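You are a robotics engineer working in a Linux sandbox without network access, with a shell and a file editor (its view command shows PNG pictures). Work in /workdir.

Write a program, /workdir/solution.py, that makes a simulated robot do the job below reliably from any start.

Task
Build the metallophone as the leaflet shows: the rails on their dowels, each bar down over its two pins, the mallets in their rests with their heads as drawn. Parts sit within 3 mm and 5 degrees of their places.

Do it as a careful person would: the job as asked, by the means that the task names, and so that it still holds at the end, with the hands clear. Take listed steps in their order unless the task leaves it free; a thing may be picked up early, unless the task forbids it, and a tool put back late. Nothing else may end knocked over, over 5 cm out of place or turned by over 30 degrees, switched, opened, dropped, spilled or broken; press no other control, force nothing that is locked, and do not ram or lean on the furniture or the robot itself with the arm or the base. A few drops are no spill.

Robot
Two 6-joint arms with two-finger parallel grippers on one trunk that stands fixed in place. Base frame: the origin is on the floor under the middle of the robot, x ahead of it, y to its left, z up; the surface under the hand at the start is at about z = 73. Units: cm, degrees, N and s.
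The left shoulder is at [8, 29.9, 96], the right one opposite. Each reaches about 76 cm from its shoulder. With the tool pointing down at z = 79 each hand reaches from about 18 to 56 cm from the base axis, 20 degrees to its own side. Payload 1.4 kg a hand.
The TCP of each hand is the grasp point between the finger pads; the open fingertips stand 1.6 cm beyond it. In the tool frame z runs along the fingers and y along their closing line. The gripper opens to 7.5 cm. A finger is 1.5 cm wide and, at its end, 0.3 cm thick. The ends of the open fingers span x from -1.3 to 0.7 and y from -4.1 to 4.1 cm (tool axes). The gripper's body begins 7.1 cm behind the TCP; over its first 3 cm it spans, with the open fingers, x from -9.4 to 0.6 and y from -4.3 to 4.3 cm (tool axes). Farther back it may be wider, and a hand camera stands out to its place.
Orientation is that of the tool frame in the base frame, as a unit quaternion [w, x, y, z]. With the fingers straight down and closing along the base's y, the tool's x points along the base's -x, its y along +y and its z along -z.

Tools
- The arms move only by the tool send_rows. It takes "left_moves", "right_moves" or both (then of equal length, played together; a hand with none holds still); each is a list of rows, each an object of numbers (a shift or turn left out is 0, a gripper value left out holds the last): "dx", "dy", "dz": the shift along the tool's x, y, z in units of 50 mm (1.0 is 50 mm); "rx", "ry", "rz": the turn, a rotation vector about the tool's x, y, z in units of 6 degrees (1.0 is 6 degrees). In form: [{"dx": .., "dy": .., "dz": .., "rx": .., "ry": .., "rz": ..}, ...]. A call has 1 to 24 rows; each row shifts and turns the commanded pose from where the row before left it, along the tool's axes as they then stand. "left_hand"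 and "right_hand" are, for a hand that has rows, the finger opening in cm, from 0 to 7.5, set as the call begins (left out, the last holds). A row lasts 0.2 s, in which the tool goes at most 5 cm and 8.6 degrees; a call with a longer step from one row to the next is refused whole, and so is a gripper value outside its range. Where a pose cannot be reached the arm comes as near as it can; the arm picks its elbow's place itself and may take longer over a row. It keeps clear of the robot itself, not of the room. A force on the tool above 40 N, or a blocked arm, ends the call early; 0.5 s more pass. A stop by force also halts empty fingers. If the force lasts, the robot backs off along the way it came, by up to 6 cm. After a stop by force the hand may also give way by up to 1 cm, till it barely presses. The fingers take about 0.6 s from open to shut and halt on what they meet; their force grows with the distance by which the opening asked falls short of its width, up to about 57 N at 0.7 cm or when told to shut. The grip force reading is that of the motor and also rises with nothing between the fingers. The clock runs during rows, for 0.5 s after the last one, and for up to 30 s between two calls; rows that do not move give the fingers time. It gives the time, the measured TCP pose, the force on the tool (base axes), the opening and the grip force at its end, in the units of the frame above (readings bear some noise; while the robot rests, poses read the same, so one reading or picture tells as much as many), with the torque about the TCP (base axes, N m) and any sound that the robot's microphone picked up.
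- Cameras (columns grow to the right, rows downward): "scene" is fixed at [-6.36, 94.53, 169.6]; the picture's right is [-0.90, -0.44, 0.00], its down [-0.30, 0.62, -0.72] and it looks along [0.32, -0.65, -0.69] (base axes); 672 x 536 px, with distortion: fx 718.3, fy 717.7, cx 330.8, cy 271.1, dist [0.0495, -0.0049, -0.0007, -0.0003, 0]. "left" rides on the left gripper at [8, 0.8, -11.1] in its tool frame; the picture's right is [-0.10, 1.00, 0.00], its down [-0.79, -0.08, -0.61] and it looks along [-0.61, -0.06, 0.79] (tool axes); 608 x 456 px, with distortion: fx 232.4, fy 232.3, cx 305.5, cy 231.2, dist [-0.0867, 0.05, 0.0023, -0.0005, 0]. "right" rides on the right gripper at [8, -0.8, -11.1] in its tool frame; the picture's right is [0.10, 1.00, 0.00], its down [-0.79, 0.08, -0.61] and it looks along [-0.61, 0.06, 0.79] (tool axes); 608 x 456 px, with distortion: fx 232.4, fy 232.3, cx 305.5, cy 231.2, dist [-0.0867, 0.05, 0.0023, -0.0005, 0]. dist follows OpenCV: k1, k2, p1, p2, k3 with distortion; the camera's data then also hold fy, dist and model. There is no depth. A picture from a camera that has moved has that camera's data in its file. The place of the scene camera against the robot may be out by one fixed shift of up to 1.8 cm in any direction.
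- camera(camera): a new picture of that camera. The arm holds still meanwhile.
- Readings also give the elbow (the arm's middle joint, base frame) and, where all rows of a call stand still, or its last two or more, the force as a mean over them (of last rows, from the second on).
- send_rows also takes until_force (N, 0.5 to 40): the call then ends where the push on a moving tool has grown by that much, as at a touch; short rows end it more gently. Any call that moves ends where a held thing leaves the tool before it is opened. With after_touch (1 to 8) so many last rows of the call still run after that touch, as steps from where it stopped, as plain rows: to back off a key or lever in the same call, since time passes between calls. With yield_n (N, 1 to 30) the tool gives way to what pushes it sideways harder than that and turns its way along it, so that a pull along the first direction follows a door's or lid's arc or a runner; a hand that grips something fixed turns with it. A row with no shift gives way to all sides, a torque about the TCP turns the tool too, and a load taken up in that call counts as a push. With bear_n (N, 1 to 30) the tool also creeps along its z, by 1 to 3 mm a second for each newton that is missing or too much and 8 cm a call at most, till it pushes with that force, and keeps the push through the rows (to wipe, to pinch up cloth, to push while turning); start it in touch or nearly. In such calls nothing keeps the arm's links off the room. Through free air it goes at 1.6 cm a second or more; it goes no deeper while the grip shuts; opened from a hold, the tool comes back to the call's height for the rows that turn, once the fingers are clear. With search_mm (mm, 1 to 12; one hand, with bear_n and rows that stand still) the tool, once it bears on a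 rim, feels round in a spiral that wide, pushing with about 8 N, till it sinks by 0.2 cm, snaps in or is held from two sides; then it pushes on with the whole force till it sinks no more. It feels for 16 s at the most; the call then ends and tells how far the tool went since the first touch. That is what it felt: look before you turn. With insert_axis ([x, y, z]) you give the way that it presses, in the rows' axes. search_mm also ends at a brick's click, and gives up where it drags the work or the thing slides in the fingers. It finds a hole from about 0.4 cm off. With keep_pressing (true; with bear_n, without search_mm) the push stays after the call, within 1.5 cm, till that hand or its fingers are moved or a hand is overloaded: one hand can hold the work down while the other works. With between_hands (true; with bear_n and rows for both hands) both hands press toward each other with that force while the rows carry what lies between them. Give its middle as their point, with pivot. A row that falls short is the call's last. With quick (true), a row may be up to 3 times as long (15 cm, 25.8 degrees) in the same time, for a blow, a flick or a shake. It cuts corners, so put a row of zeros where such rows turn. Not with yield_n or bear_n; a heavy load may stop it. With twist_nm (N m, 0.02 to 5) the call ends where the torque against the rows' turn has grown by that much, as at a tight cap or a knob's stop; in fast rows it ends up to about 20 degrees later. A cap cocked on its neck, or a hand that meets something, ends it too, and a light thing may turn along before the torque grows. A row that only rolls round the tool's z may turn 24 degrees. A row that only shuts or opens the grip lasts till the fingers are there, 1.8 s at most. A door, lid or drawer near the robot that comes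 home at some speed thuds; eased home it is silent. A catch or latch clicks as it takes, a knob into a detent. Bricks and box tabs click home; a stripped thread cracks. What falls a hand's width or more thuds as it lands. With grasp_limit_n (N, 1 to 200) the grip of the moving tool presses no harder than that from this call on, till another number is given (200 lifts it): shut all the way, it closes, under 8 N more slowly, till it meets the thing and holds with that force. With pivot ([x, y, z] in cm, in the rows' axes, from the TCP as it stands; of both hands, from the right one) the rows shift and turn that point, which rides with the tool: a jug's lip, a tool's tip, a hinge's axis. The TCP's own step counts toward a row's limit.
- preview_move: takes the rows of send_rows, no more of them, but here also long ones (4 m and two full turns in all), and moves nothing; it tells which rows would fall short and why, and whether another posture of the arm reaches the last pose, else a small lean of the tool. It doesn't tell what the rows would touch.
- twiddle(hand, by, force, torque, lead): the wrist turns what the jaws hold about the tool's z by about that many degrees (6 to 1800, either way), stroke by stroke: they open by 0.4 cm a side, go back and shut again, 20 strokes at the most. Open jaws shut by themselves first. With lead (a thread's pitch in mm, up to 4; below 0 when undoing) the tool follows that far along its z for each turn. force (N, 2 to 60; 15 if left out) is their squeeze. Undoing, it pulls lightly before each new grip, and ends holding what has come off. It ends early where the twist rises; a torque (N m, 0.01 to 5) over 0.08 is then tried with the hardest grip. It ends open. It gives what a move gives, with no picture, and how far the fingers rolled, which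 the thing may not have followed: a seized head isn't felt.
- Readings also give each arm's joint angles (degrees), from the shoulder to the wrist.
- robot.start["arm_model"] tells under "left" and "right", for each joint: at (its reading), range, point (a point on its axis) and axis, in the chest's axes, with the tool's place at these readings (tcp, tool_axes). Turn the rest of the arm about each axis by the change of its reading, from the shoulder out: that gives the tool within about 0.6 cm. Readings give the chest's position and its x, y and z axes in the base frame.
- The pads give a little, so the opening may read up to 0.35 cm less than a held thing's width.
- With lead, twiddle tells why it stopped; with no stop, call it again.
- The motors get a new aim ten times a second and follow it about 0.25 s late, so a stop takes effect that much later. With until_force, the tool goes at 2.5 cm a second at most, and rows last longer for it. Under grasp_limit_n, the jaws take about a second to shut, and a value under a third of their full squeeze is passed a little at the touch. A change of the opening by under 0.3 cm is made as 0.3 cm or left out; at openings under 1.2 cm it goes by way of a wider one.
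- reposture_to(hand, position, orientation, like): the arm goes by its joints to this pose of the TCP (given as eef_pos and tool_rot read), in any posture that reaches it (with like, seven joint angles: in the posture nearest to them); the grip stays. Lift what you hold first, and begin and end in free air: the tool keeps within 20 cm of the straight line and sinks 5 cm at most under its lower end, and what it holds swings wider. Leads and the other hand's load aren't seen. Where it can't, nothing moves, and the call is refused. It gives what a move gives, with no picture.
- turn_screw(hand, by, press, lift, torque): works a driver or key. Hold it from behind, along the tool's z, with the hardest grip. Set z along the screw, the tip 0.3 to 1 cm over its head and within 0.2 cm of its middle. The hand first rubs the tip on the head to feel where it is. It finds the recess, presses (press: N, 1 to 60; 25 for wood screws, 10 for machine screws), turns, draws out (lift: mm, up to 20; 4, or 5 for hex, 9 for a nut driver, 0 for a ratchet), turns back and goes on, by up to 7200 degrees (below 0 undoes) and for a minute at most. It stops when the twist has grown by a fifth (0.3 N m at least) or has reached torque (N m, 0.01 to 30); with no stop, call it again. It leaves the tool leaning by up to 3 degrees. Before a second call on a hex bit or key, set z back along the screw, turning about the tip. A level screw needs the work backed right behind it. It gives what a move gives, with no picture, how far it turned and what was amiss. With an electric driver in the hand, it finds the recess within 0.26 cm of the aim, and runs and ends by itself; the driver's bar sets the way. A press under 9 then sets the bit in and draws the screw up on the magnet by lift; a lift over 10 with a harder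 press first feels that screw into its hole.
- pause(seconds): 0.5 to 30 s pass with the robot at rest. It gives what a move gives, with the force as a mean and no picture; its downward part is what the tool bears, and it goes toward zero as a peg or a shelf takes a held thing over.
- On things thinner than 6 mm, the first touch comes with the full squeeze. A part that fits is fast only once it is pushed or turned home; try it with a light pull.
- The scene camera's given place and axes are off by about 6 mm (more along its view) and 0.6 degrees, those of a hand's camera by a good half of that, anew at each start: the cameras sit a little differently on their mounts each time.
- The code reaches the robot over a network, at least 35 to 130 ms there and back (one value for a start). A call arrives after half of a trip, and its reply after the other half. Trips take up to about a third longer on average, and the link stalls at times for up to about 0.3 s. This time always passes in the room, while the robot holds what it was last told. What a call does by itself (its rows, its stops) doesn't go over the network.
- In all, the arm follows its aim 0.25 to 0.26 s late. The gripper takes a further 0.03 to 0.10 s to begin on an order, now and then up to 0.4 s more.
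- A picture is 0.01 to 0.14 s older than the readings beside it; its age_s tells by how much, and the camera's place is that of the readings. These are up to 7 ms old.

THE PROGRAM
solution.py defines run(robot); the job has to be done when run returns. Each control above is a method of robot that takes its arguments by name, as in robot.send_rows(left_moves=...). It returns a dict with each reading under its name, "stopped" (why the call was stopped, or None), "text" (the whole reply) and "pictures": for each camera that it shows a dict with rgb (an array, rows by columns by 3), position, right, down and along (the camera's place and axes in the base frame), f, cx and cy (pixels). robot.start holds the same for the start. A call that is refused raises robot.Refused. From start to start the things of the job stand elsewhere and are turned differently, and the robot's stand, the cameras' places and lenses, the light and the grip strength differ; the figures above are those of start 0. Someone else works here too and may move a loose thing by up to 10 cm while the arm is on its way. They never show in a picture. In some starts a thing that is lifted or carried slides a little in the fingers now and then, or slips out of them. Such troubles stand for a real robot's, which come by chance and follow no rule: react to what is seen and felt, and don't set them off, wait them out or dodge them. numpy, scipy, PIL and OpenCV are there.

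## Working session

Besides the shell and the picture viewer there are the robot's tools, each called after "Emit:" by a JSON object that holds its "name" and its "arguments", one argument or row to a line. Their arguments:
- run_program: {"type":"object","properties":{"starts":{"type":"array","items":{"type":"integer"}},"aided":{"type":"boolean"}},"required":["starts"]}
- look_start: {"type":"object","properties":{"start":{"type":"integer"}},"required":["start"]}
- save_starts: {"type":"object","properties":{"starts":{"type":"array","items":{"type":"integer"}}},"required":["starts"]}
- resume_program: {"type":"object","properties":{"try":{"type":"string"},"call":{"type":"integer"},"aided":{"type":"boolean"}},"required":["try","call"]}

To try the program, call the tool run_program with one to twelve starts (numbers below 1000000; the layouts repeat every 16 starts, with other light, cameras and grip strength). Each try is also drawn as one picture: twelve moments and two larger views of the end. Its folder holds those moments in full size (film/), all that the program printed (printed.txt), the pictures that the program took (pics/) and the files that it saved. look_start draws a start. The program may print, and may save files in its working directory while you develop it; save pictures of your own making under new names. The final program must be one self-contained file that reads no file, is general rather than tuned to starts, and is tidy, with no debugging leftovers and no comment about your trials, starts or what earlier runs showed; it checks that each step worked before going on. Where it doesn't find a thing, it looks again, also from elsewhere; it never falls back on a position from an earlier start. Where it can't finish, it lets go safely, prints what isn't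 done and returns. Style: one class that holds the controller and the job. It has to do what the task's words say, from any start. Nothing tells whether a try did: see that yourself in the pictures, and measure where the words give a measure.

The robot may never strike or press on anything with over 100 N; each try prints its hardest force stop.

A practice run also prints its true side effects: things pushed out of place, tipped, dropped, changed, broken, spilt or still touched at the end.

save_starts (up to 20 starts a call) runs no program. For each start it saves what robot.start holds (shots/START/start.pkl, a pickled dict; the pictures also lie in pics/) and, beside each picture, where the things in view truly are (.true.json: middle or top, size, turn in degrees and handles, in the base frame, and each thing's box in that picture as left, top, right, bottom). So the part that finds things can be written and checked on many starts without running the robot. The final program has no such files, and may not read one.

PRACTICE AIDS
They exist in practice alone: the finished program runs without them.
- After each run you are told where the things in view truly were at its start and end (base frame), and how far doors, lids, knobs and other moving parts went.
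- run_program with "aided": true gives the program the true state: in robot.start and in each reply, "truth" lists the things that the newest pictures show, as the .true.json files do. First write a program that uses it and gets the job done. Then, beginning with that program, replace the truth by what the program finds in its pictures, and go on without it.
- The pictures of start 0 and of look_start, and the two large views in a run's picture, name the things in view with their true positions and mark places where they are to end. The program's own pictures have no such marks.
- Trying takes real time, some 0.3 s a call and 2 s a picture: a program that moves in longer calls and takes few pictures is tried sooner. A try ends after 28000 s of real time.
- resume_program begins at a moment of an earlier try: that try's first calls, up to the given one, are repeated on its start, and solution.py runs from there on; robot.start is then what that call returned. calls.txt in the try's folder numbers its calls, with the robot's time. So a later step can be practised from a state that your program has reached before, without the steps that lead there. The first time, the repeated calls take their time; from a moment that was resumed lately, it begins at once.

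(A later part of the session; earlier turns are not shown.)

View /workdir/v/a.png

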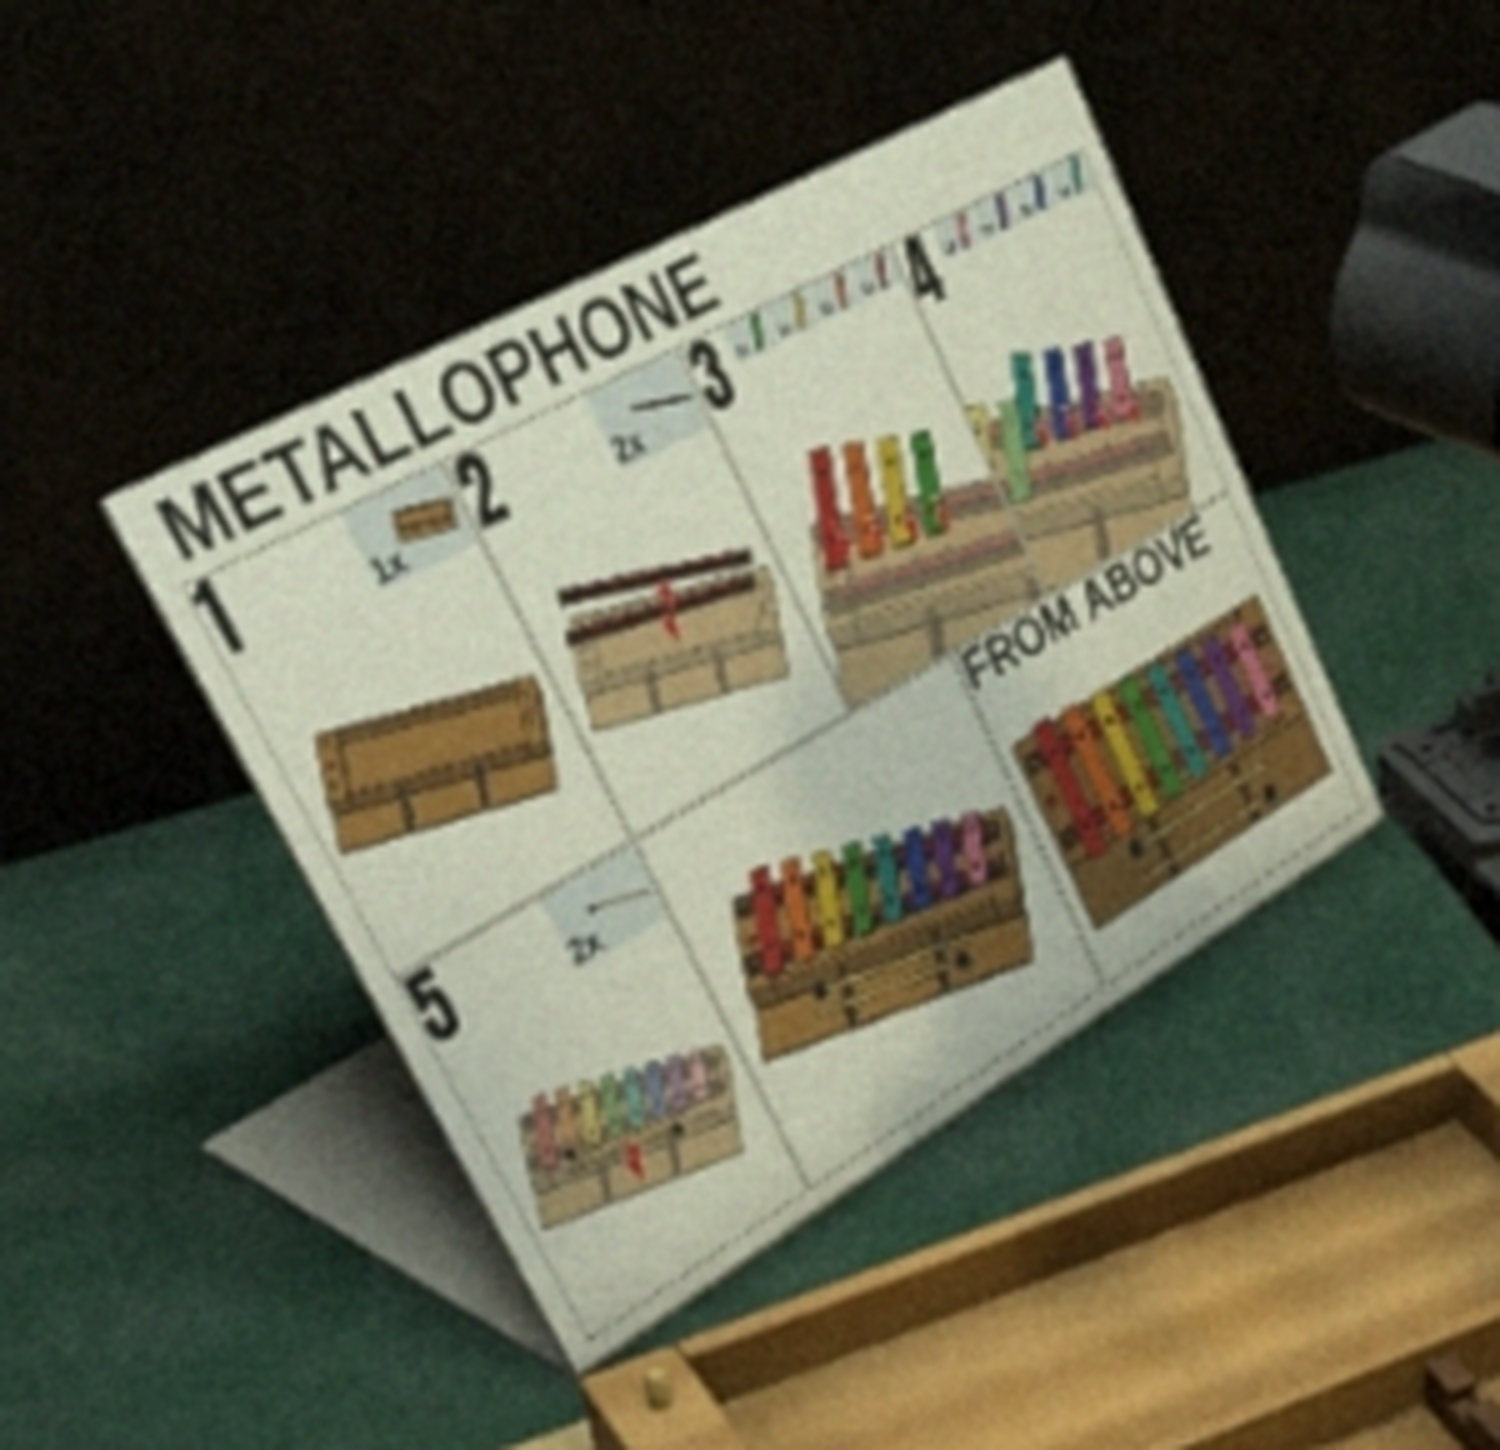

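View /workdir/v/b.png

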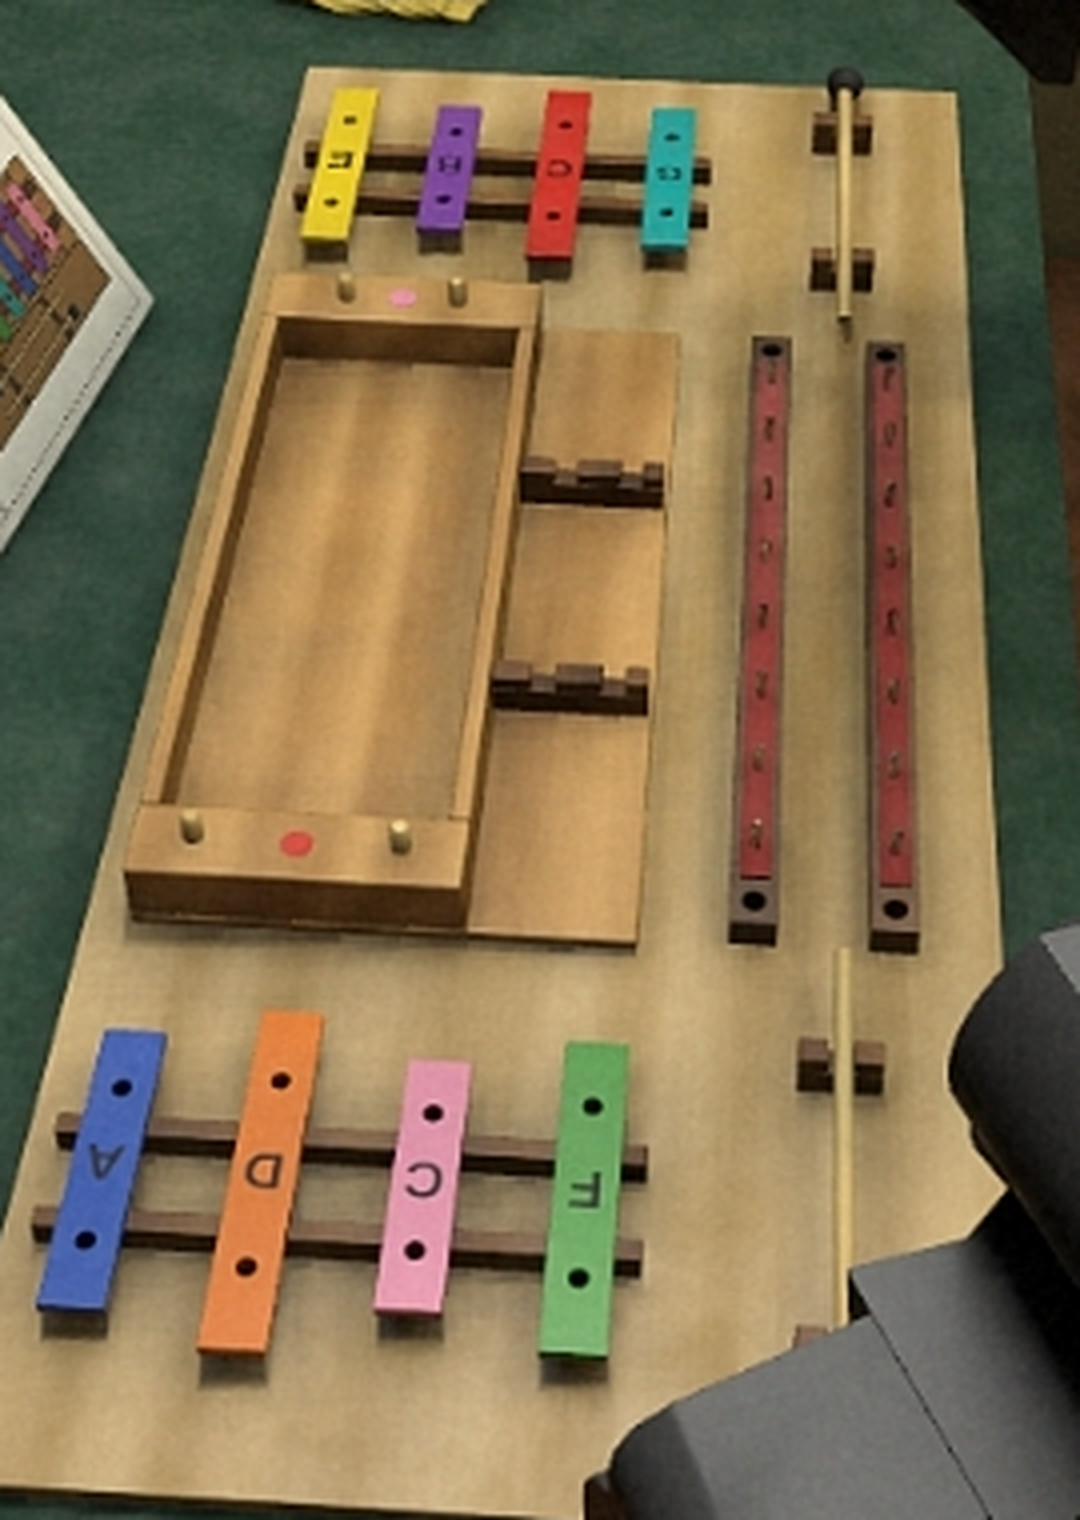

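View /workdir/runs/002_start8/pics/000_scene.png

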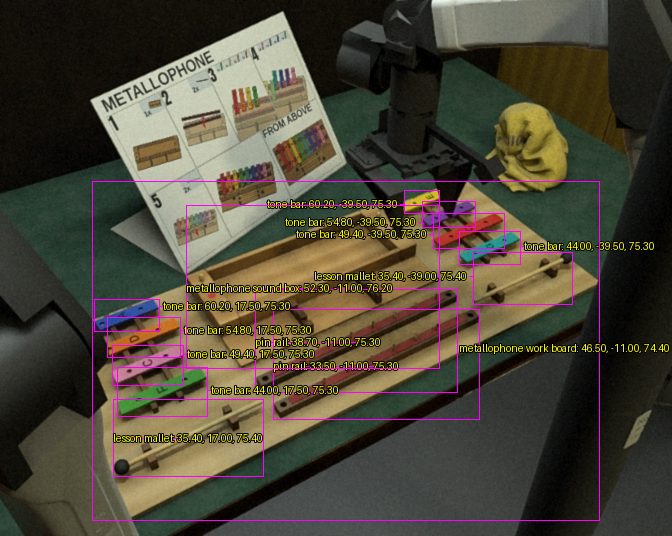

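```bash
cd /workdir; python3 -c "
from PIL import Image
W=Image.new('RGB',(608*2,456*2))
for k,(i,c) in enumerate([(8,'right'),(15,'left'),(2,'right'),(7,'right')]):
    W.paste(Image.open(f'shots/{i}/pics/000_{c}.png'),(608*(k%2),456*(k//2)))
W.resize((1824,1368),Image.LANCZOS).save('v/a.png')
"; grep -h -A0 -o '"name": "metallophone l[^}]*}' shots/7/pics/*.true.json | head -2; grep -oh '"name": "[^"]*"' shots/*/pics/*.true.json | sort | uniq -c
```

```text
"name": "metallophone leaflet", "centre": [66.5, 7.0, 86.3], "size": [42.0, 19.3, 26.5], "yaw": -88.0, "tilt": 0, "foot_top_z": [73.0, 99.5], "box": [157, 252, 374, 445]}
--
     96 "name": "lesson mallet"
     18 "name": "metallophone leaflet"
     48 "name": "metallophone sound box"
     48 "name": "metallophone work board"
     21 "name": "orange record cloth"
     96 "name": "pin rail"
    384 "name": "tone bar"
```

View /workdir/v/a.png

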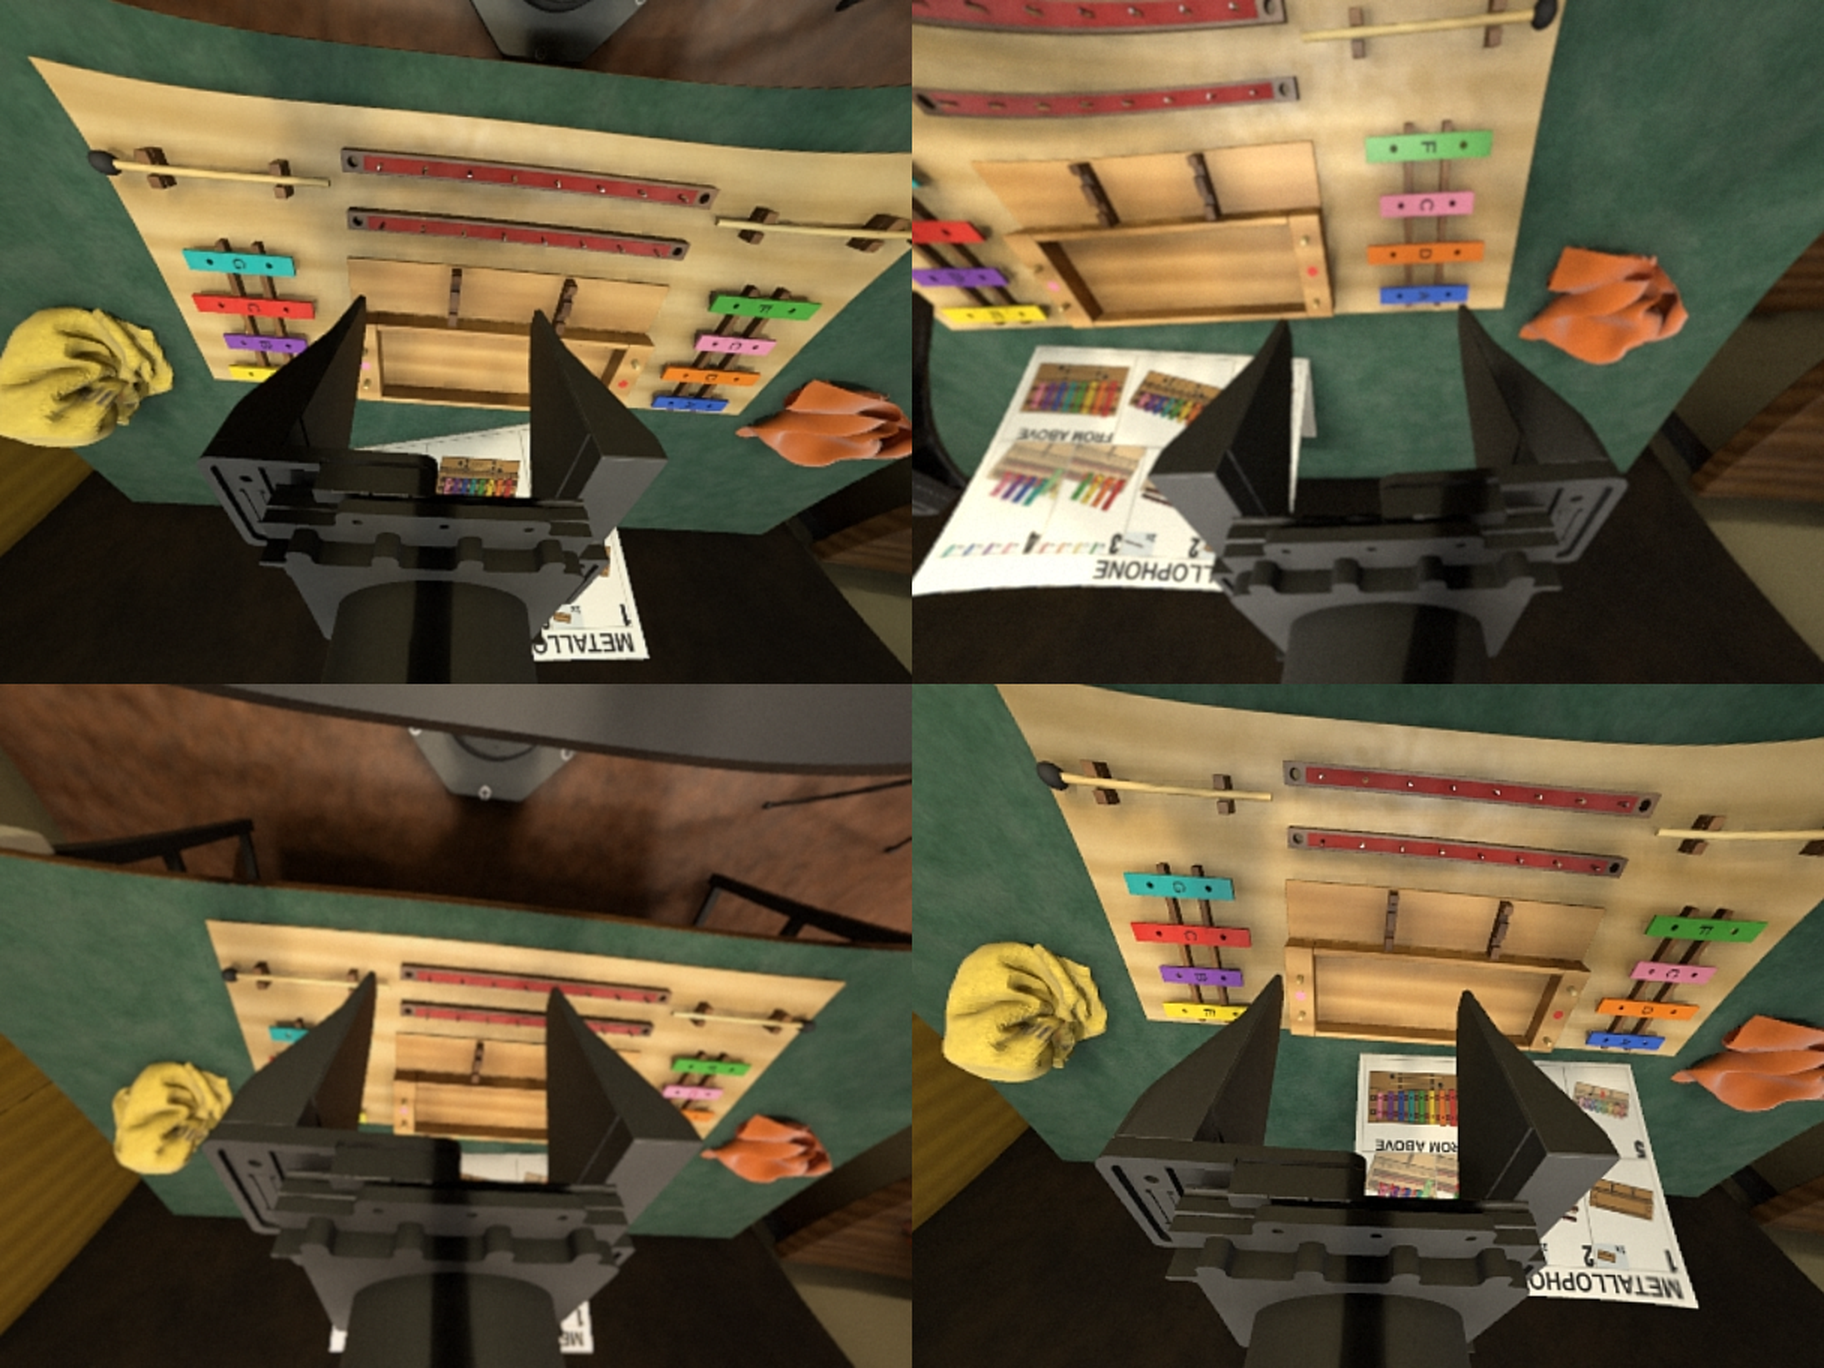

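```bash
cd /workdir; mkdir -p dev; cat > dev/base.py <<'EOF'
import numpy as np, pickle
from scipy.spatial.transform import Rotation as Rot
def q2R(q): return Rot.from_quat([q[1],q[2],q[3],q[0]]).as_matrix()
def T(R=np.eye(3),p=(0,0,0)):
    M=np.eye(4);M[:3,:3]=R;M[:3,3]=p;return M
def rv(v): return Rot.from_rotvec(np.radians(v)).as_matrix()
DOWN=np.diag([-1.,1,-1])
def tool(p,yaw=0,pitch=0,roll=0):
    # pitch>0: fingertips lean forward (away from camera side)
    return T(rv([0,0,yaw])@rv([0,-pitch,0])@rv([roll,0,0])@DOWN,p)
class Bot:
    def __init__(s,robot):
        s.r=robot;s.last=robot.start;s.log=[]
        s.cmd={h:s.pose(h) for h in('left','right')}
    def pose(s,h): return T(q2R(s.last[h+'_tool_rot']),s.last[h+'_eef_pos'])
    def rec(s,kind,rep,**k):
        s.last={**s.last,**rep}
        s.log.append(dict(kind=kind,rep=rep,cmd={h:c.copy() for h,c in s.cmd.items()},**k))
    def rows(s,A,B,step=3.,turn=7.,n=None):
        w=Rot.from_matrix(A[:3,:3].T@B[:3,:3]).as_rotvec(degrees=True)
        d=B[:3,3]-A[:3,3]
        n=n or max(1,int(np.ceil(max(np.linalg.norm(d)/step,np.linalg.norm(w)/turn))))
        out=[]
        for i in range(n):
            R=A[:3,:3]@rv(w*i/n); t=R.T@d/n/5; r=w/n/6
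            out.append(dict(dx=t[0],dy=t[1],dz=t[2],rx=r[0],ry=r[1],rz=r[2]))
        return [{k:float(v) for k,v in r.items()} for r in out]
    def go(s,h,B,width=None,step=3.,n=None,hold=0,show=True,**kw):
        rows=s.rows(s.cmd[h],B,step,n=n)+[{} for _ in range(hold)]
        s.cmd[h]=B.copy()
        while rows:
            a={h+'_moves':rows[:24]};rows=rows[24:]
            if width is not None:a[h+'_hand']=width
            rep=s.r.send_rows(**a,**kw);s.rec('move',rep,hand=h)
        if show:s.show(h)
        return rep
    def show(s,h):
        P=s.pose(h);B=s.cmd[h]
        print(len(s.log),h[0],'t%.1f'%s.last['clock'],'cmd',B[:3,3].round(2),'err',(P[:3,3]-B[:3,3]).round(2),Rot.from_matrix(P[:3,:3]@B[:3,:3].T).as_rotvec(degrees=True).round(1),'F',s.last[h+'_ft_force'],'w',s.last[h+'_width'],s.last['stopped'] or '')
    def pic(s,c,tag=''):
        rep=s.r.camera(camera=c);s.rec('pic',rep,cam=c,tag=tag);return rep['pictures'][c]
    def save(s,name='log.pkl'): pickle.dump((s.r.start,s.log),open(name,'wb'))
EOF
cat > dev/e1.py <<'EOF'
def run(robot):
    b=Bot(robot)
    import os;print(os.getcwd(),os.listdir('.'),os.path.exists('/workdir/dev/base.py'))
    bx,by=36.5,-6
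    h='right'
    rep=b.go('left',tool([25,40,96]))
    print(rep['text']);print(list(rep.keys()),list(rep.get('pictures',{}).keys()))
    b.go(h,tool([42,by,94]));rep=b.r.camera(camera=h);print(rep['text'],list(rep.keys()));b.rec('pic',rep,cam=h,tag='')
    b.go(h,tool([42,by,94]),hold=3)
    for d in [.1,.2,.3,.4,.5,.6,.5,.4,.3,.2,.1,0]: b.go(h,tool([42+d,by,94]))
    for d in [.1,.2,.3,.4,.5,.6,.5,.4,.3,.2,.1,0]: b.go(h,tool([42,by+d,94]))
    for d in [.1,.2,.3,.4,.5,.6,.5,.4,.3,.2,.1,0]: b.go(h,tool([42,by,94+d]))
    for d in [.5,1,1.5,2,1.5,1,.5,0]: b.go(h,tool([42,by,94],d))
    b.go(h,tool([45,by,86]));b.pic(h)
    b.go(h,tool([46,by-13,83]));b.pic(h)
    b.go(h,tool([46,by+13,83]));b.pic(h)
    b.go(h,tool([38,by,82]));b.pic(h)
    b.go(h,tool([30,by-10,80]));b.pic(h)
    b.go(h,tool([30,by-10,90]))
    b.go(h,tool([42,by-28.5,90]))
    b.go(h,tool([42,by-28.5,82]));b.pic(h)
    b.go(h,tool([39.4,by-28.5,82],90));b.pic(h)
    b.go(h,tool([39.4,by-28.5,78],90),width=4);b.pic(h)
    b.go(h,tool([39.4,by-28.5,90],90),width=7.5)
    b.go(h,tool([28,by-28,84],0));b.pic(h)
    b.go(h,tool([36,by-10,92],0))
    b.go(h,tool([50,-6,92],0,10));b.pic(h)
    b.go(h,tool([54,-7,86],0,0));b.pic(h)
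    b.go(h,tool([53,-7,84],0,0));b.pic(h)
    b.pic('scene')
    b.save()
EOF
cat dev/base.py dev/e1.py > solution.py
```

```text
(no output)
```

Emit:
{"name": "run_program", "arguments": {
  "starts": [7]
}}

```text
start 7: the program ran to its end; ended at 69 s after 77 calls; force stops 0; side effects: none; picture: runs/003_start7/film.png
truly, at the start (base frame, cm): pin rail middle [28.7, -6.0, 75.3], turned -90.0 degrees; pin rail middle [23.5, -6.0, 75.3], turned -90.0 degrees; tone bar middle [39.4, -34.5, 75.3], turned 0.0 degrees; tone bar middle [44.8, 22.5, 75.3], turned 0.0 degrees; tone bar middle [50.2, -34.5, 75.3], turned 0.0 degrees; tone bar middle [34.0, 22.5, 75.3], turned 0.0 degrees; tone bar middle [34.0, -34.5, 75.3], turned 0.0 degrees; tone bar middle [50.2, 22.5, 75.3], turned 0.0 degrees; tone bar middle [44.8, -34.5, 75.3], turned 0.0 degrees; tone bar middle [39.4, 22.5, 75.3], turned 0.0 degrees; lesson mallet middle [25.4, 22.0, 75.4], turned 90.0 degrees; lesson mallet middle [25.4, -34.0, 75.4], turned -90.0 degrees; metallophone work board middle [36.5, -6.0, 74.4], turned -90.0 degrees; metallophone sound box middle [42.3, -6.0, 76.2], turned -90.0 degrees; metallophone leaflet middle [66.5, 7.0, 86.3], turned -88.0 degrees
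truly, at the end (base frame, cm): pin rail middle [28.7, -6.0, 75.3], turned -90.0 degrees; pin rail middle [23.5, -6.0, 75.3], turned -90.0 degrees; tone bar middle [39.4, -34.5, 75.3], turned 0.0 degrees; tone bar middle [44.8, 22.5, 75.3], turned 0.0 degrees; tone bar middle [50.2, -34.5, 75.3], turned 0.0 degrees; tone bar middle [34.0, 22.5, 75.3], turned 0.0 degrees; tone bar middle [34.0, -34.5, 75.3], turned 0.0 degrees; tone bar middle [50.2, 22.5, 75.3], turned 0.0 degrees; tone bar middle [44.8, -34.5, 75.3], turned 0.0 degrees; tone bar middle [39.4, 22.5, 75.3], turned 0.0 degrees; lesson mallet middle [25.4, 22.0, 75.4], turned 90.0 degrees; lesson mallet middle [25.4, -34.0, 75.4], turned -90.0 degrees; metallophone sound box middle [42.3, -6.0, 76.2], turned -90.0 degrees; metallophone work board middle [36.5, -6.0, 74.4], turned -90.0 degrees; metallophone leaflet middle [66.5, 7.0, 86.3], turned -88.0 degrees; orange record cloth middle [52.8, 46.3, 75.0], its own corners [[51.5, 45.5, 73.1], [45.5, 39.1, 73.6], [59.5, 40.0, 73.1], [57.0, 53.8, 73.1]], 29% lying open
, 1.0, -0.1] w 7.49 
40 r t33.3 cmd [42. -6. 94.] err [-0.37  0.02 -0.2 ] [ 0.   0.  -0.3] F [1.2, 0.5, 0.2] w 7.49 
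41 r t34.1 cmd [42. -6. 94.] err [-0.35  0.01 -0.2 ] [ 0.1  0.  -0.4] F [1.0, 0.6, 0.6] w 7.49 
42 r t35.0 cmd [42. -6. 94.] err [-0.3  -0.09 -0.09] [ 0.1 -0.1 -0.3] F [-4.9, -2.2, -3.0] w 7.49 
43 r t35.8 cmd [42. -6. 94.] err [-0.26 -0.09 -0.08] [ 0.1 -0.2 -0.4] F [-5.2, -1.6, -1.8] w 7.49 
44 r t36.6 cmd [42. -6. 94.] err [-0.22 -0.03 -0.04] [ 0.4 -0.5 -0.3] F [0.2, 0.8, 0.5] w 7.49 
45 r t37.5 cmd [42. -6. 94.] err [-0.29 -0.13 -0.25] [ 0.1 -0.2  0.1] F [4.6, 3.3, 1.2] w 7.49 
46 r t38.7 cmd [42. -6. 94.] err [-0.4  -0.16 -0.46] [-0.1  0.3  0. ] F [-2.3, 0.0, -0.5] w 7.49 
47 r t39.4 cmd [42. -6. 94.] err [-0.32 -0.08 -0.46] [-0.   0.1  0.3] F [0.3, 0.1, -0.1] w 7.49 
48 r t40.3 cmd [42. -6. 94.] err [-0.28 -0.03 -0.41] [ 0.1 -0.1  0.2] F [5.0, 3.3, 1.6] w 7.49 
49 r t41.5 cmd [45. -6. 86.] err [-0.37 -0.04  0.14] [ 0.3 -0.5 -0.2] F [-1.6, -1.5, 0.0] w 7.49 
51 r t43.1 cmd [ 46. -19.  83.] err [-0.3  -0.17 -0.42] [-0.3  0.1 -0.3] F [2.5, 0.6, 0.1] w 7.49 
53 r t45.3 cmd [46.  7. 83.] err [-0.29 -7.74 -0.07] [ 0.7 -1.   0.1] F [1.8, 0.9, -0.4] w 7.49 
55 r t47.2 cmd [38. -6. 82.] err [-0.43 -7.93 -0.66] [ 0.  -0.2 -0.1] F [1.8, 0.5, -0.2] w 7.49 
57 r t48.8 cmd [ 30. -16.  80.] err [-0.36 -7.88 -0.63] [-0.2 -0.3 -0.1] F [2.2, 1.0, -0.1] w 7.49 
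59 r t50.3 cmd [ 30. -16.  90.] err [-0.36 -8.05 -0.68] [-0.2 -0.3 -0.1] F [0.0, 0.4, -1.0] w 7.49 
60 r t52.4 cmd [ 42.  -34.5  90. ] err [-0.54 -7.97 -0.46] [-0.3 -0.7 -0.1] F [-2.5, 1.9, -0.2] w 7.49 
61 r t53.6 cmd [ 42.  -34.5  82. ] err [-0.27 -7.99 -0.26] [-0.3 -0.6  0.1] F [-1.0, 0.6, 0.6] w 7.49 
63 r t56.8 cmd [ 39.4 -34.5  82. ] err [-0.43 -7.86 -0.69] [ 0.3 -0.3 -0.2] F [1.4, -1.0, -0.3] w 7.49 
65 r t57.9 cmd [ 39.4 -34.5  78. ] err [-0.19 -7.89 -0.51] [ 0.3 -0.6 -0.2] F [-0.5, 0.3, 1.7] w 4.01 
67 r t59.3 cmd [ 39.4 -34.5  90. ] err [-0.52 -7.73 -1.01] [ 0.4 -0.2 -0.2] F [-0.1, 0.6, -1.9] w 7.49 
68 r t62.6 cmd [ 28. -34.  84.] err [-0.38 -7.78 -0.8 ] [ 0.6 -0.3  0.3] F [2.3, -0.2, -0.2] w 7.49 
70 r t64.8 cmd [ 36. -16.  92.] err [-0.51 -7.74 -0.34] [ 0.9 -0.9  0. ] F [-1.2, -1.6, -1.1] w 7.49 
71 r t66.6 cmd [50. -6. 92.] err [-0.31 -7.9  -0.1 ] [ 0.7 -0.9  0.1] F [-3.9, -2.3, -0.8] w 7.49 
73 r t67.9 cmd [54. -7. 86.] err [-1.81 -7.43  1.92] [ 0.5 -4.8 -0.2] F [-2.5, -0.3, -0.2] w 7.49 
75 r t68.7 cmd [53. -7. 84.] err [-1.66 -7.67  1.53] [ 0.2 -4.2 -0.1] F [5.4, 1.9, 0.5] w 7.49
```

```bash
cd /workdir; ls runs/003_start7 runs/003_start7/*/ | head -60; head -c 7500 runs/003_start7/printed.txt; sed -n 50,56p runs/003_start7/calls.txt | cut -c1-400
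```

```text
runs/003_start7:
calls.txt
film
film.png
log.pkl
pics
printed.txt
solution.py

runs/003_start7/film/:
00_0s.png
01_6s.png
02_11s.png
03_22s.png
04_27s.png
05_33s.png
06_39s.png
07_45s.png
08_52s.png
09_65s.png
10_69s.png
11_69s.png

runs/003_start7/pics/:
000_left.json
000_left.png
000_right.json
000_right.png
000_scene.json
000_scene.png
003_right.json
003_right.png
057_right.json
057_right.png
059_right.json
059_right.png
062_right.json
062_right.png
064_right.json
064_right.png
066_right.json
066_right.png
071_right.json
071_right.png
073_right.json
073_right.png
076_right.json
076_right.png
079_right.json
079_right.png
083_right.json
083_right.png
085_right.json
085_right.png
087_right.json
087_right.png
088_scene.json
088_scene.png
/workdir/runs/003_start7 ['.link', 'solution.py', 'printed.txt', 'pics'] True
1 l t2.4 cmd [25. 40. 96.] err [-0.09  0.11  0.17] [0.3 0.1 0. ] F [1.2, -0.1, 0.1] w 7.49 
clock: 2.4
left_eef_pos: [24.91, 40.11, 96.17]
left_tool_rot: [-0.001, 0.0, 1.0, 0.003]
left_ft_force: [1.2, -0.1, 0.1]
left_wrist_torque: [-0.03, -0.04, 0.03]
left_width: 7.49
left_gripper_force: 0.1
left_joint angles: [-23.2, -3.8, 0.0, 112.5, 71.3, 90.4, -23.2]
left_elbow: [6.2, 30.1, 122.28]
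right_eef_pos: [30.44, -13.99, 101.46]
right_tool_rot: [0.003, -0.001, 1.0, -0.001]
right_ft_force: [-0.6, 0.4, 0.2]
right_wrist_torque: [0.04, 0.0, -0.03]
right_width: 7.49
right_gripper_force: 0.0
right_joint angles: [29.2, 13.1, 0.0, 82.1, 84.7, 90.2, 29.1]
right_elbow: [13.0, -26.1, 121.7]
left joints allow a turn about the tool's z of: [100.0, -150.0]
chest position: [0.01, -0.01, 96.01]
chest axes: [[1.0, 0.0, 0.0], [0.0, 1.0, 0.0], [0.0, 0.0, 1.0]]
['stopped', 'text', 'clock', 'left_eef_pos', 'left_tool_rot', 'left_ft_force', 'left_wrist_torque', 'left_width', 'left_gripper_force', 'left_joint angles', 'left_elbow', 'right_eef_pos', 'right_tool_rot', 'right_ft_force', 'right_wrist_torque', 'right_width', 'right_gripper_force', 'right_joint angles', 'right_elbow', "left joints allow a turn about the tool's z of", 'chest position', 'chest axes', 'pictures'] []
2 r t4.2 cmd [42. -6. 94.] err [ 0.12 -0.02  0.12] [ 0.3 -0.3  0.2] F [-0.9, -0.4, -0.1] w 7.49 
taken ['stopped', 'text', 'taken', 'pictures']
4 r t5.6 cmd [42. -6. 94.] err [ 0.17 -0.04  0.14] [ 0.3 -0.3  0.2] F [-1.4, -1.0, -0.6] w 7.49 
5 r t6.4 cmd [42.1 -6.  94. ] err [ 0.09 -0.02  0.09] [ 0.3 -0.6  0.1] F [1.9, 1.3, 0.4] w 7.49 
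6 r t7.1 cmd [42.2 -6.  94. ] err [-0.05 -0.05  0.06] [ 0.3 -0.5  0. ] F [-0.1, -0.5, 0.2] w 7.49 
7 r t7.9 cmd [42.3 -6.  94. ] err [-0.15 -0.05  0.06] [ 0.3 -0.5  0. ] F [-0.8, -1.0, -0.3] w 7.49 
8 r t8.7 cmd [42.4 -6.  94. ] err [-0.13 -0.08  0.03] [ 0.2 -0.5  0. ] F [-2.9, -1.2, -0.5] w 7.49 
9 r t9.4 cmd [42.5 -6.  94. ] err [-0.2   0.04 -0.18] [ 0.3 -0.5  0. ] F [-2.9, -1.3, -1.2] w 7.49 
10 r t10.2 cmd [42.6 -6.  94. ] err [-0.25 -0.06 -0.16] [ 0.2 -0.5 -0.1] F [-0.2, 0.3, -0.6] w 7.49 
11 r t10.9 cmd [42.5 -6.  94. ] err [-0.23 -0.13 -0.35] [ 0.1 -0.1 -0.1] F [0.7, 0.7, -0.2] w 7.49 
12 r t11.7 cmd [42.4 -6.  94. ] err [-0.32 -0.13 -0.48] [-0.1  0.1  0. ] F [1.5, 0.9, 0.0] w 7.49 
13 r t12.5 cmd [42.3 -6.  94. ] err [-0.33 -0.19 -0.44] [-0.1  0.2  0. ] F [1.4, 0.9, 0.8] w 7.49 
14 r t13.3 cmd [42.2 -6.  94. ] err [-0.36 -0.22 -0.51] [-0.1  0.2  0. ] F [2.2, 1.2, 0.4] w 7.49 
15 r t14.1 cmd [42.1 -6.  94. ] err [-0.21 -0.19 -0.44] [0. 0. 0.] F [1.2, 0.4, 0.0] w 7.49 
16 r t14.9 cmd [42. -6. 94.] err [-0.23 -0.19 -0.42] [-0.1  0.1  0. ] F [2.7, 0.9, -0.3] w 7.49 
17 r t15.6 cmd [42.  -5.9 94. ] err [-0.29 -0.22 -0.52] [-0.1  0.2  0. ] F [2.2, 0.6, 0.2] w 7.49 
18 r t16.4 cmd [42.  -5.8 94. ] err [-0.34 -0.26 -0.5 ] [-0.1  0.2  0. ] F [-0.5, 0.0, -0.4] w 7.49 
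19 r t17.2 cmd [42.  -5.7 94. ] err [-0.35 -0.22 -0.43] [0. 0. 0.] F [-0.3, -0.3, -0.8] w 7.49 
20 r t17.9 cmd [42.  -5.6 94. ] err [-0.2  -0.22 -0.22] [ 0.3 -0.3  0. ] F [-0.2, -1.2, 0.0] w 7.49 
21 r t18.7 cmd [42.  -5.5 94. ] err [-0.14 -0.18 -0.09] [ 0.5 -0.6  0. ] F [-1.0, -1.2, 0.2] w 7.49 
22 r t19.5 cmd [42.  -5.4 94. ] err [-0.18 -0.21 -0.08] [ 0.5 -0.7 -0.1] F [-0.9, -1.0, 0.5] w 7.49 
23 r t20.2 cmd [42.  -5.5 94. ] err [-0.06 -0.22 -0.1 ] [ 0.5 -0.7 -0.2] F [4.7, 2.8, 0.7] w 7.49 
24 r t21.0 cmd [42.  -5.6 94. ] err [-0.14 -0.08 -0.13] [ 0.5 -0.6 -0.1] F [0.6, 0.3, 0.7] w 7.49 
25 r t21.8 cmd [42.  -5.7 94. ] err [-0.23 -0.07 -0.28] [ 0.2 -0.3 -0.2] F [2.9, 1.3, 0.6] w 7.49 
26 r t22.6 cmd [42.  -5.8 94. ] err [-0.27 -0.04 -0.37] [ 0.1 -0.1 -0.2] F [0.8, 0.4, 0.5] w 7.49 
27 r t23.3 cmd [42.  -5.9 94. ] err [-0.25  0.   -0.38] [ 0.1 -0.1 -0.2] F [1.2, 1.5, 0.5] w 7.49 
28 r t24.1 cmd [42. -6. 94.] err [-0.33  0.05 -0.32] [ 0.   0.  -0.2] F [2.2, 0.7, 0.2] w 7.49 
29 r t24.9 cmd [42.  -6.  94.1] err [-0.35  0.04 -0.43] [ 0.   0.  -0.2] F [1.3, -0.1, 0.2] w 7.49 
30 r t25.6 cmd [42.  -6.  94.2] err [-0.22  0.09 -0.24] [ 0.2 -0.3 -0.3] F [-0.7, -1.1, -1.3] w 7.49 
31 r t26.4 cmd [42.  -6.  94.3] err [-0.24  0.07 -0.3 ] [ 0.2 -0.3 -0.3] F [0.0, -0.1, -0.5] w 7.49 
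32 r t27.2 cmd [42.  -6.  94.4] err [-0.24  0.07 -0.4 ] [ 0.2 -0.3 -0.3] F [-1.0, -1.4, -0.9] w 7.49 
33 r t27.9 cmd [42.  -6.  94.5] err [-0.29  0.05 -0.46] [ 0.2 -0.2 -0.3] F [-0.5, 0.9, -0.7] w 7.49 
34 r t28.7 cmd [42.  -6.  94.6] err [-0.19  0.11 -0.14] [ 0.3 -0.6 -0.3] F [0.2, -0.3, -0.1] w 7.49 
35 r t29.5 cmd [42.  -6.  94.5] err [-0.16  0.12 -0.05] [ 0.3 -0.7 -0.3] F [0.2, -0.3, -0.5] w 7.49 
36 r t30.3 cmd [42.  -6.  94.4] err [-0.36  0.02 -0.27] [ 0.1 -0.1 -0.3] F [-2.0, -1.3, -1.0] w 7.49 
37 r t31.0 cmd [42.  -6.  94.3] err [-0.32  0.04 -0.16] [ 0.2 -0.2 -0.3] F [1.8, 1.3, 0.1] w 7.49 
38 r t31.8 cmd [42.  -6.  94.2] err [-0.34  0.04 -0.2 ] [ 0.1 -0.1 -0.3] F [0.1, 1.9, 0.4] w 7.49 
39 r t32.6 cmd [42.  -6.  94.1] err [-0.39  0.   -0.3 ] [ 0.   0.1 -0.3] F [0.2, 1.0, -0.1] w 7.49 
40 r t33.3 cmd [42. -6. 94.] err [-0.37  0.02 -0.2 ] [ 0.   0.  -0.3] F [1.2, 0.5, 0.2] w 7.49 
41 r t34.1 cmd [42. -6. 94.] err [-0.35  0.01 -0.2 ] [ 0.1  0.  -0.4] F [1.0, 0.6, 0.6] w 7.49 
42 r t35.0 cmd [42. -6. 94.] err [-0.3  -0.09 -0.09] [ 0.1 -0.1 -0.3] F [-4.9, -2.2, -3.0] w 7.49 
43 r t35.8 cmd [42. -6. 94.] err [-0.26 -0.09 -0.08] [ 0.1 -0.2 -0.4] F [-5.2, -1.6, -1.8] w 7.49 
44 r t36.6 cmd [42. -6. 94.] err [-0.22 -0.03 -0.04] [ 0.4 -0.5 -0.3] F [0.2, 0.8, 0.5] w 7.49 
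45 r t37.5 cmd [42. -6. 94.] err [-0.29 -0.13 -0.25] [ 0.1 -0.2  0.1] F [4.6, 3.3, 1.2] w 7.49 
46 r t38.7 cmd [42. -6. 94.] err [-0.4  -0.16 -0.46] [-0.1  0.3  0. ] F [-2.3, 0.0, -0.5] w 7.49 
47 r t39.4 cmd [42. -6. 94.] err [-0.32 -0.08 -0.46] [-0.   0.1  0.3] F [0.3, 0.1, -0.1] w 7.49 
48 r t40.3 cmd [42. -6. 94.] err [-0.28 -0.03 -0.41] [ 0.1 -0.1  0.2] F [5.0, 3.3, 1.6] w 7.49 
49 r t41.5 cmd [45. -6. 86.] err [-0.37 -0.04  0.14] [ 0.3 -0.5 -0.2] F [-1.6, -1.5, 0.0] w 7.49 
51 r t43.1 cmd [ 46. -19.  83.] err [-0.3  -0.17 -0.42] [-0.3  0.1 -0.3] F [2.5, 0.6, 0.1] w 7.49 
53 r t45.3 cmd [46.  7. 83.] err [-0.29 -7.74 -0.07] [ 0.7 -1.   0.1] F [1.8, 0.9, -0.4] w 7.49 
55 r t47.2 cmd [38. -6. 82.] err [-0.43 -7.93 -0.66] [ 0.  -0.2 -0.1] F [1.8, 0.5, -0.2] w 7.49 
57 r t48.8 cmd [ 30. -16.  80.] err [-0.36 -7.88 -0.63] [-0.2 -0.3 -0.1] F [2.2, 1.0, -0.1] w 7.49 
59 r t50.3 cmd [ 30. -16.  90.] err [-0.36 -8.05 -0.68] [-0.2 -0.3 -0.1] F [0.0, 0.4, -1.0] w 7.49 
60 r t52.4 cmd [ 42.  -34.5  90. ] err [-0.54 -7.97 -0.46] [-0.3 -0.7 -0.1] F [-2.5, 1.9, -0.2] w 7.49 
61 r t53.6 cmd [ 42.  -34.5  82. ] err [-0.27 -7.99 -0.26] [-0.3 -0.6  0.1] F [-1.0, 0.6, 0.6] w 7.49 
63 r t56.8 cmd [ 39.4 -34.5  82. ] err [-0.43 -7.86 -0.69] [ 0.3 -0.3 -0.2] F [1.4, -1.0, -0.3] w 7.49 
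65 r t57.9 cmd [ 39.4 -34.5  78. ] err [-0.19 -7.89 -0.51] [ 0.3 -0.6 -0.2] F [-0.5, 0.3, 1.7] w 4.01 
67 r t59.3 cmd [ 39.4 -34.5  90. ] err [-0.52 -7.73 -1.01] [ 0.4 -0.2 -0.2] F [-0.1, 0.6, -1.9] w 7.49 
68 r t62.6 cmd [ 28. -34.  84.] err [-0.38 -7.78 -0.8 ] [ 0.6 -0.3  0.3] F [2.3, -0.2, -0.2] w 7.49 
70 r t64.8 cmd [ 36. -16.  92.] err [-0.51 -7.74 -0.34] [ 0.9 -0.9  0. ] F [-1.2, -1.6, -1.1] w 7.49 
71 r t66.6 cmd [50. -6. 92.] err [-0.31 -7.9  -0.1 ] [ 0.7 -0.9  0.1] F [-3.9, -2.3, -0.8] w 7.49 
73 r t67.9 cmd [54. -7. 86.] err [-1.81 -7.43  1.92] [ 0.5 -4.8 -0.2] F [-2.5, -0.3, -0.2] w 7.49 
75 r t68.7 cmd [53. -7. 84.] err [-1.66 -7.67  1.50 41.5 s camera
51 43.1 s send_rows
52 43.1 s camera
53 45.3 s send_rows
54 45.4 s camera
55 47.2 s send_rows
56 47.2 s camera
```

```bash
cd /workdir; python3 -c "
import pickle
from PIL import Image
s,l=pickle.load(open('runs/003_start7/log.pkl','rb'))
print(l[52]['rep']['text'][:200]); print(l[52]['rep']['text'][-600:]); print(l[72]['rep']['text'][-600:])
P=[e['rep']['pictures'][e['cam']]['rgb'] for e in l if e['kind']=='pic']
W=Image.new('RGB',(608*2,456*2))
for k,i in enumerate([1,2,3,5]): W.paste(Image.fromarray(P[i]),(608*(k%2),456*(k//2)))
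W.resize((1824,1368),Image.LANCZOS).save('v/a.png')
for k,i in enumerate([7,8,10,12]): W.paste(Image.fromarray(P[i]),(608*(k%2),456*(k//2)))
W.resize((1824,1368),Image.LANCZOS).save('v/b.png')
"
```

```text
clock: 45.3
left_eef_pos: [24.88, 40.1, 96.12]
left_tool_rot: [-0.002, -0.001, 1.0, 0.003]
left_ft_force: [-0.2, -0.3, -0.1]
left_wrist_torque: [0.01, -0.01, 0.02]
left_width: 7.49
left_gripper_force:
t_eef_pos: [45.71, -0.74, 82.93]
right_tool_rot: [0.009, -0.001, 1.0, 0.006]
right_ft_force: [1.8, 0.9, -0.4]
right_wrist_torque: [-0.03, 0.0, 0.01]
right_width: 7.49
right_gripper_force: 0.1
right_joint angles: [33.5, 76.6, 0.0, 16.0, 86.2, 89.9, 33.4]
right_elbow: [29.1, -14.69, 102.09]
right hand out of reach, approached as far as the arm can: row 7 (row 7: joint 4 at its end (1 is at the shoulder); short by 2.1 cm and 0.0 degrees)
right joints allow a turn about the tool's z of: [80.0, 0.0]
chest position: [0.01, -0.01, 96.01]
chest axes: [[1.0, 0.0, 0.0], [0.0, 1.0, 0.0], [0.0, 0.0, 1.0]]
 [52.19, -14.43, 87.92]
right_tool_rot: [0.042, 0.002, 0.999, 0.004]
right_ft_force: [-2.5, -0.3, -0.2]
right_wrist_torque: [-0.03, -0.09, 0.0]
right_width: 7.49
right_gripper_force: 0.1
right_joint angles: [17.4, 69.2, 0.0, 18.8, 87.3, 91.0, 17.5]
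right_elbow: [31.51, -22.02, 105.41]
right hand out of reach, approached as far as the arm can: row 3 (row 3: joint 4 at its end (1 is at the shoulder); short by 2.5 cm and 4.0 degrees)
right joints allow a turn about the tool's z of: [100.0, -140.0]
chest position: [0.01, -0.01, 96.01]
chest axes: [[1.0, 0.0, 0.0], [0.0, 1.0, 0.0], [0.0, 0.0, 1.0]]
```

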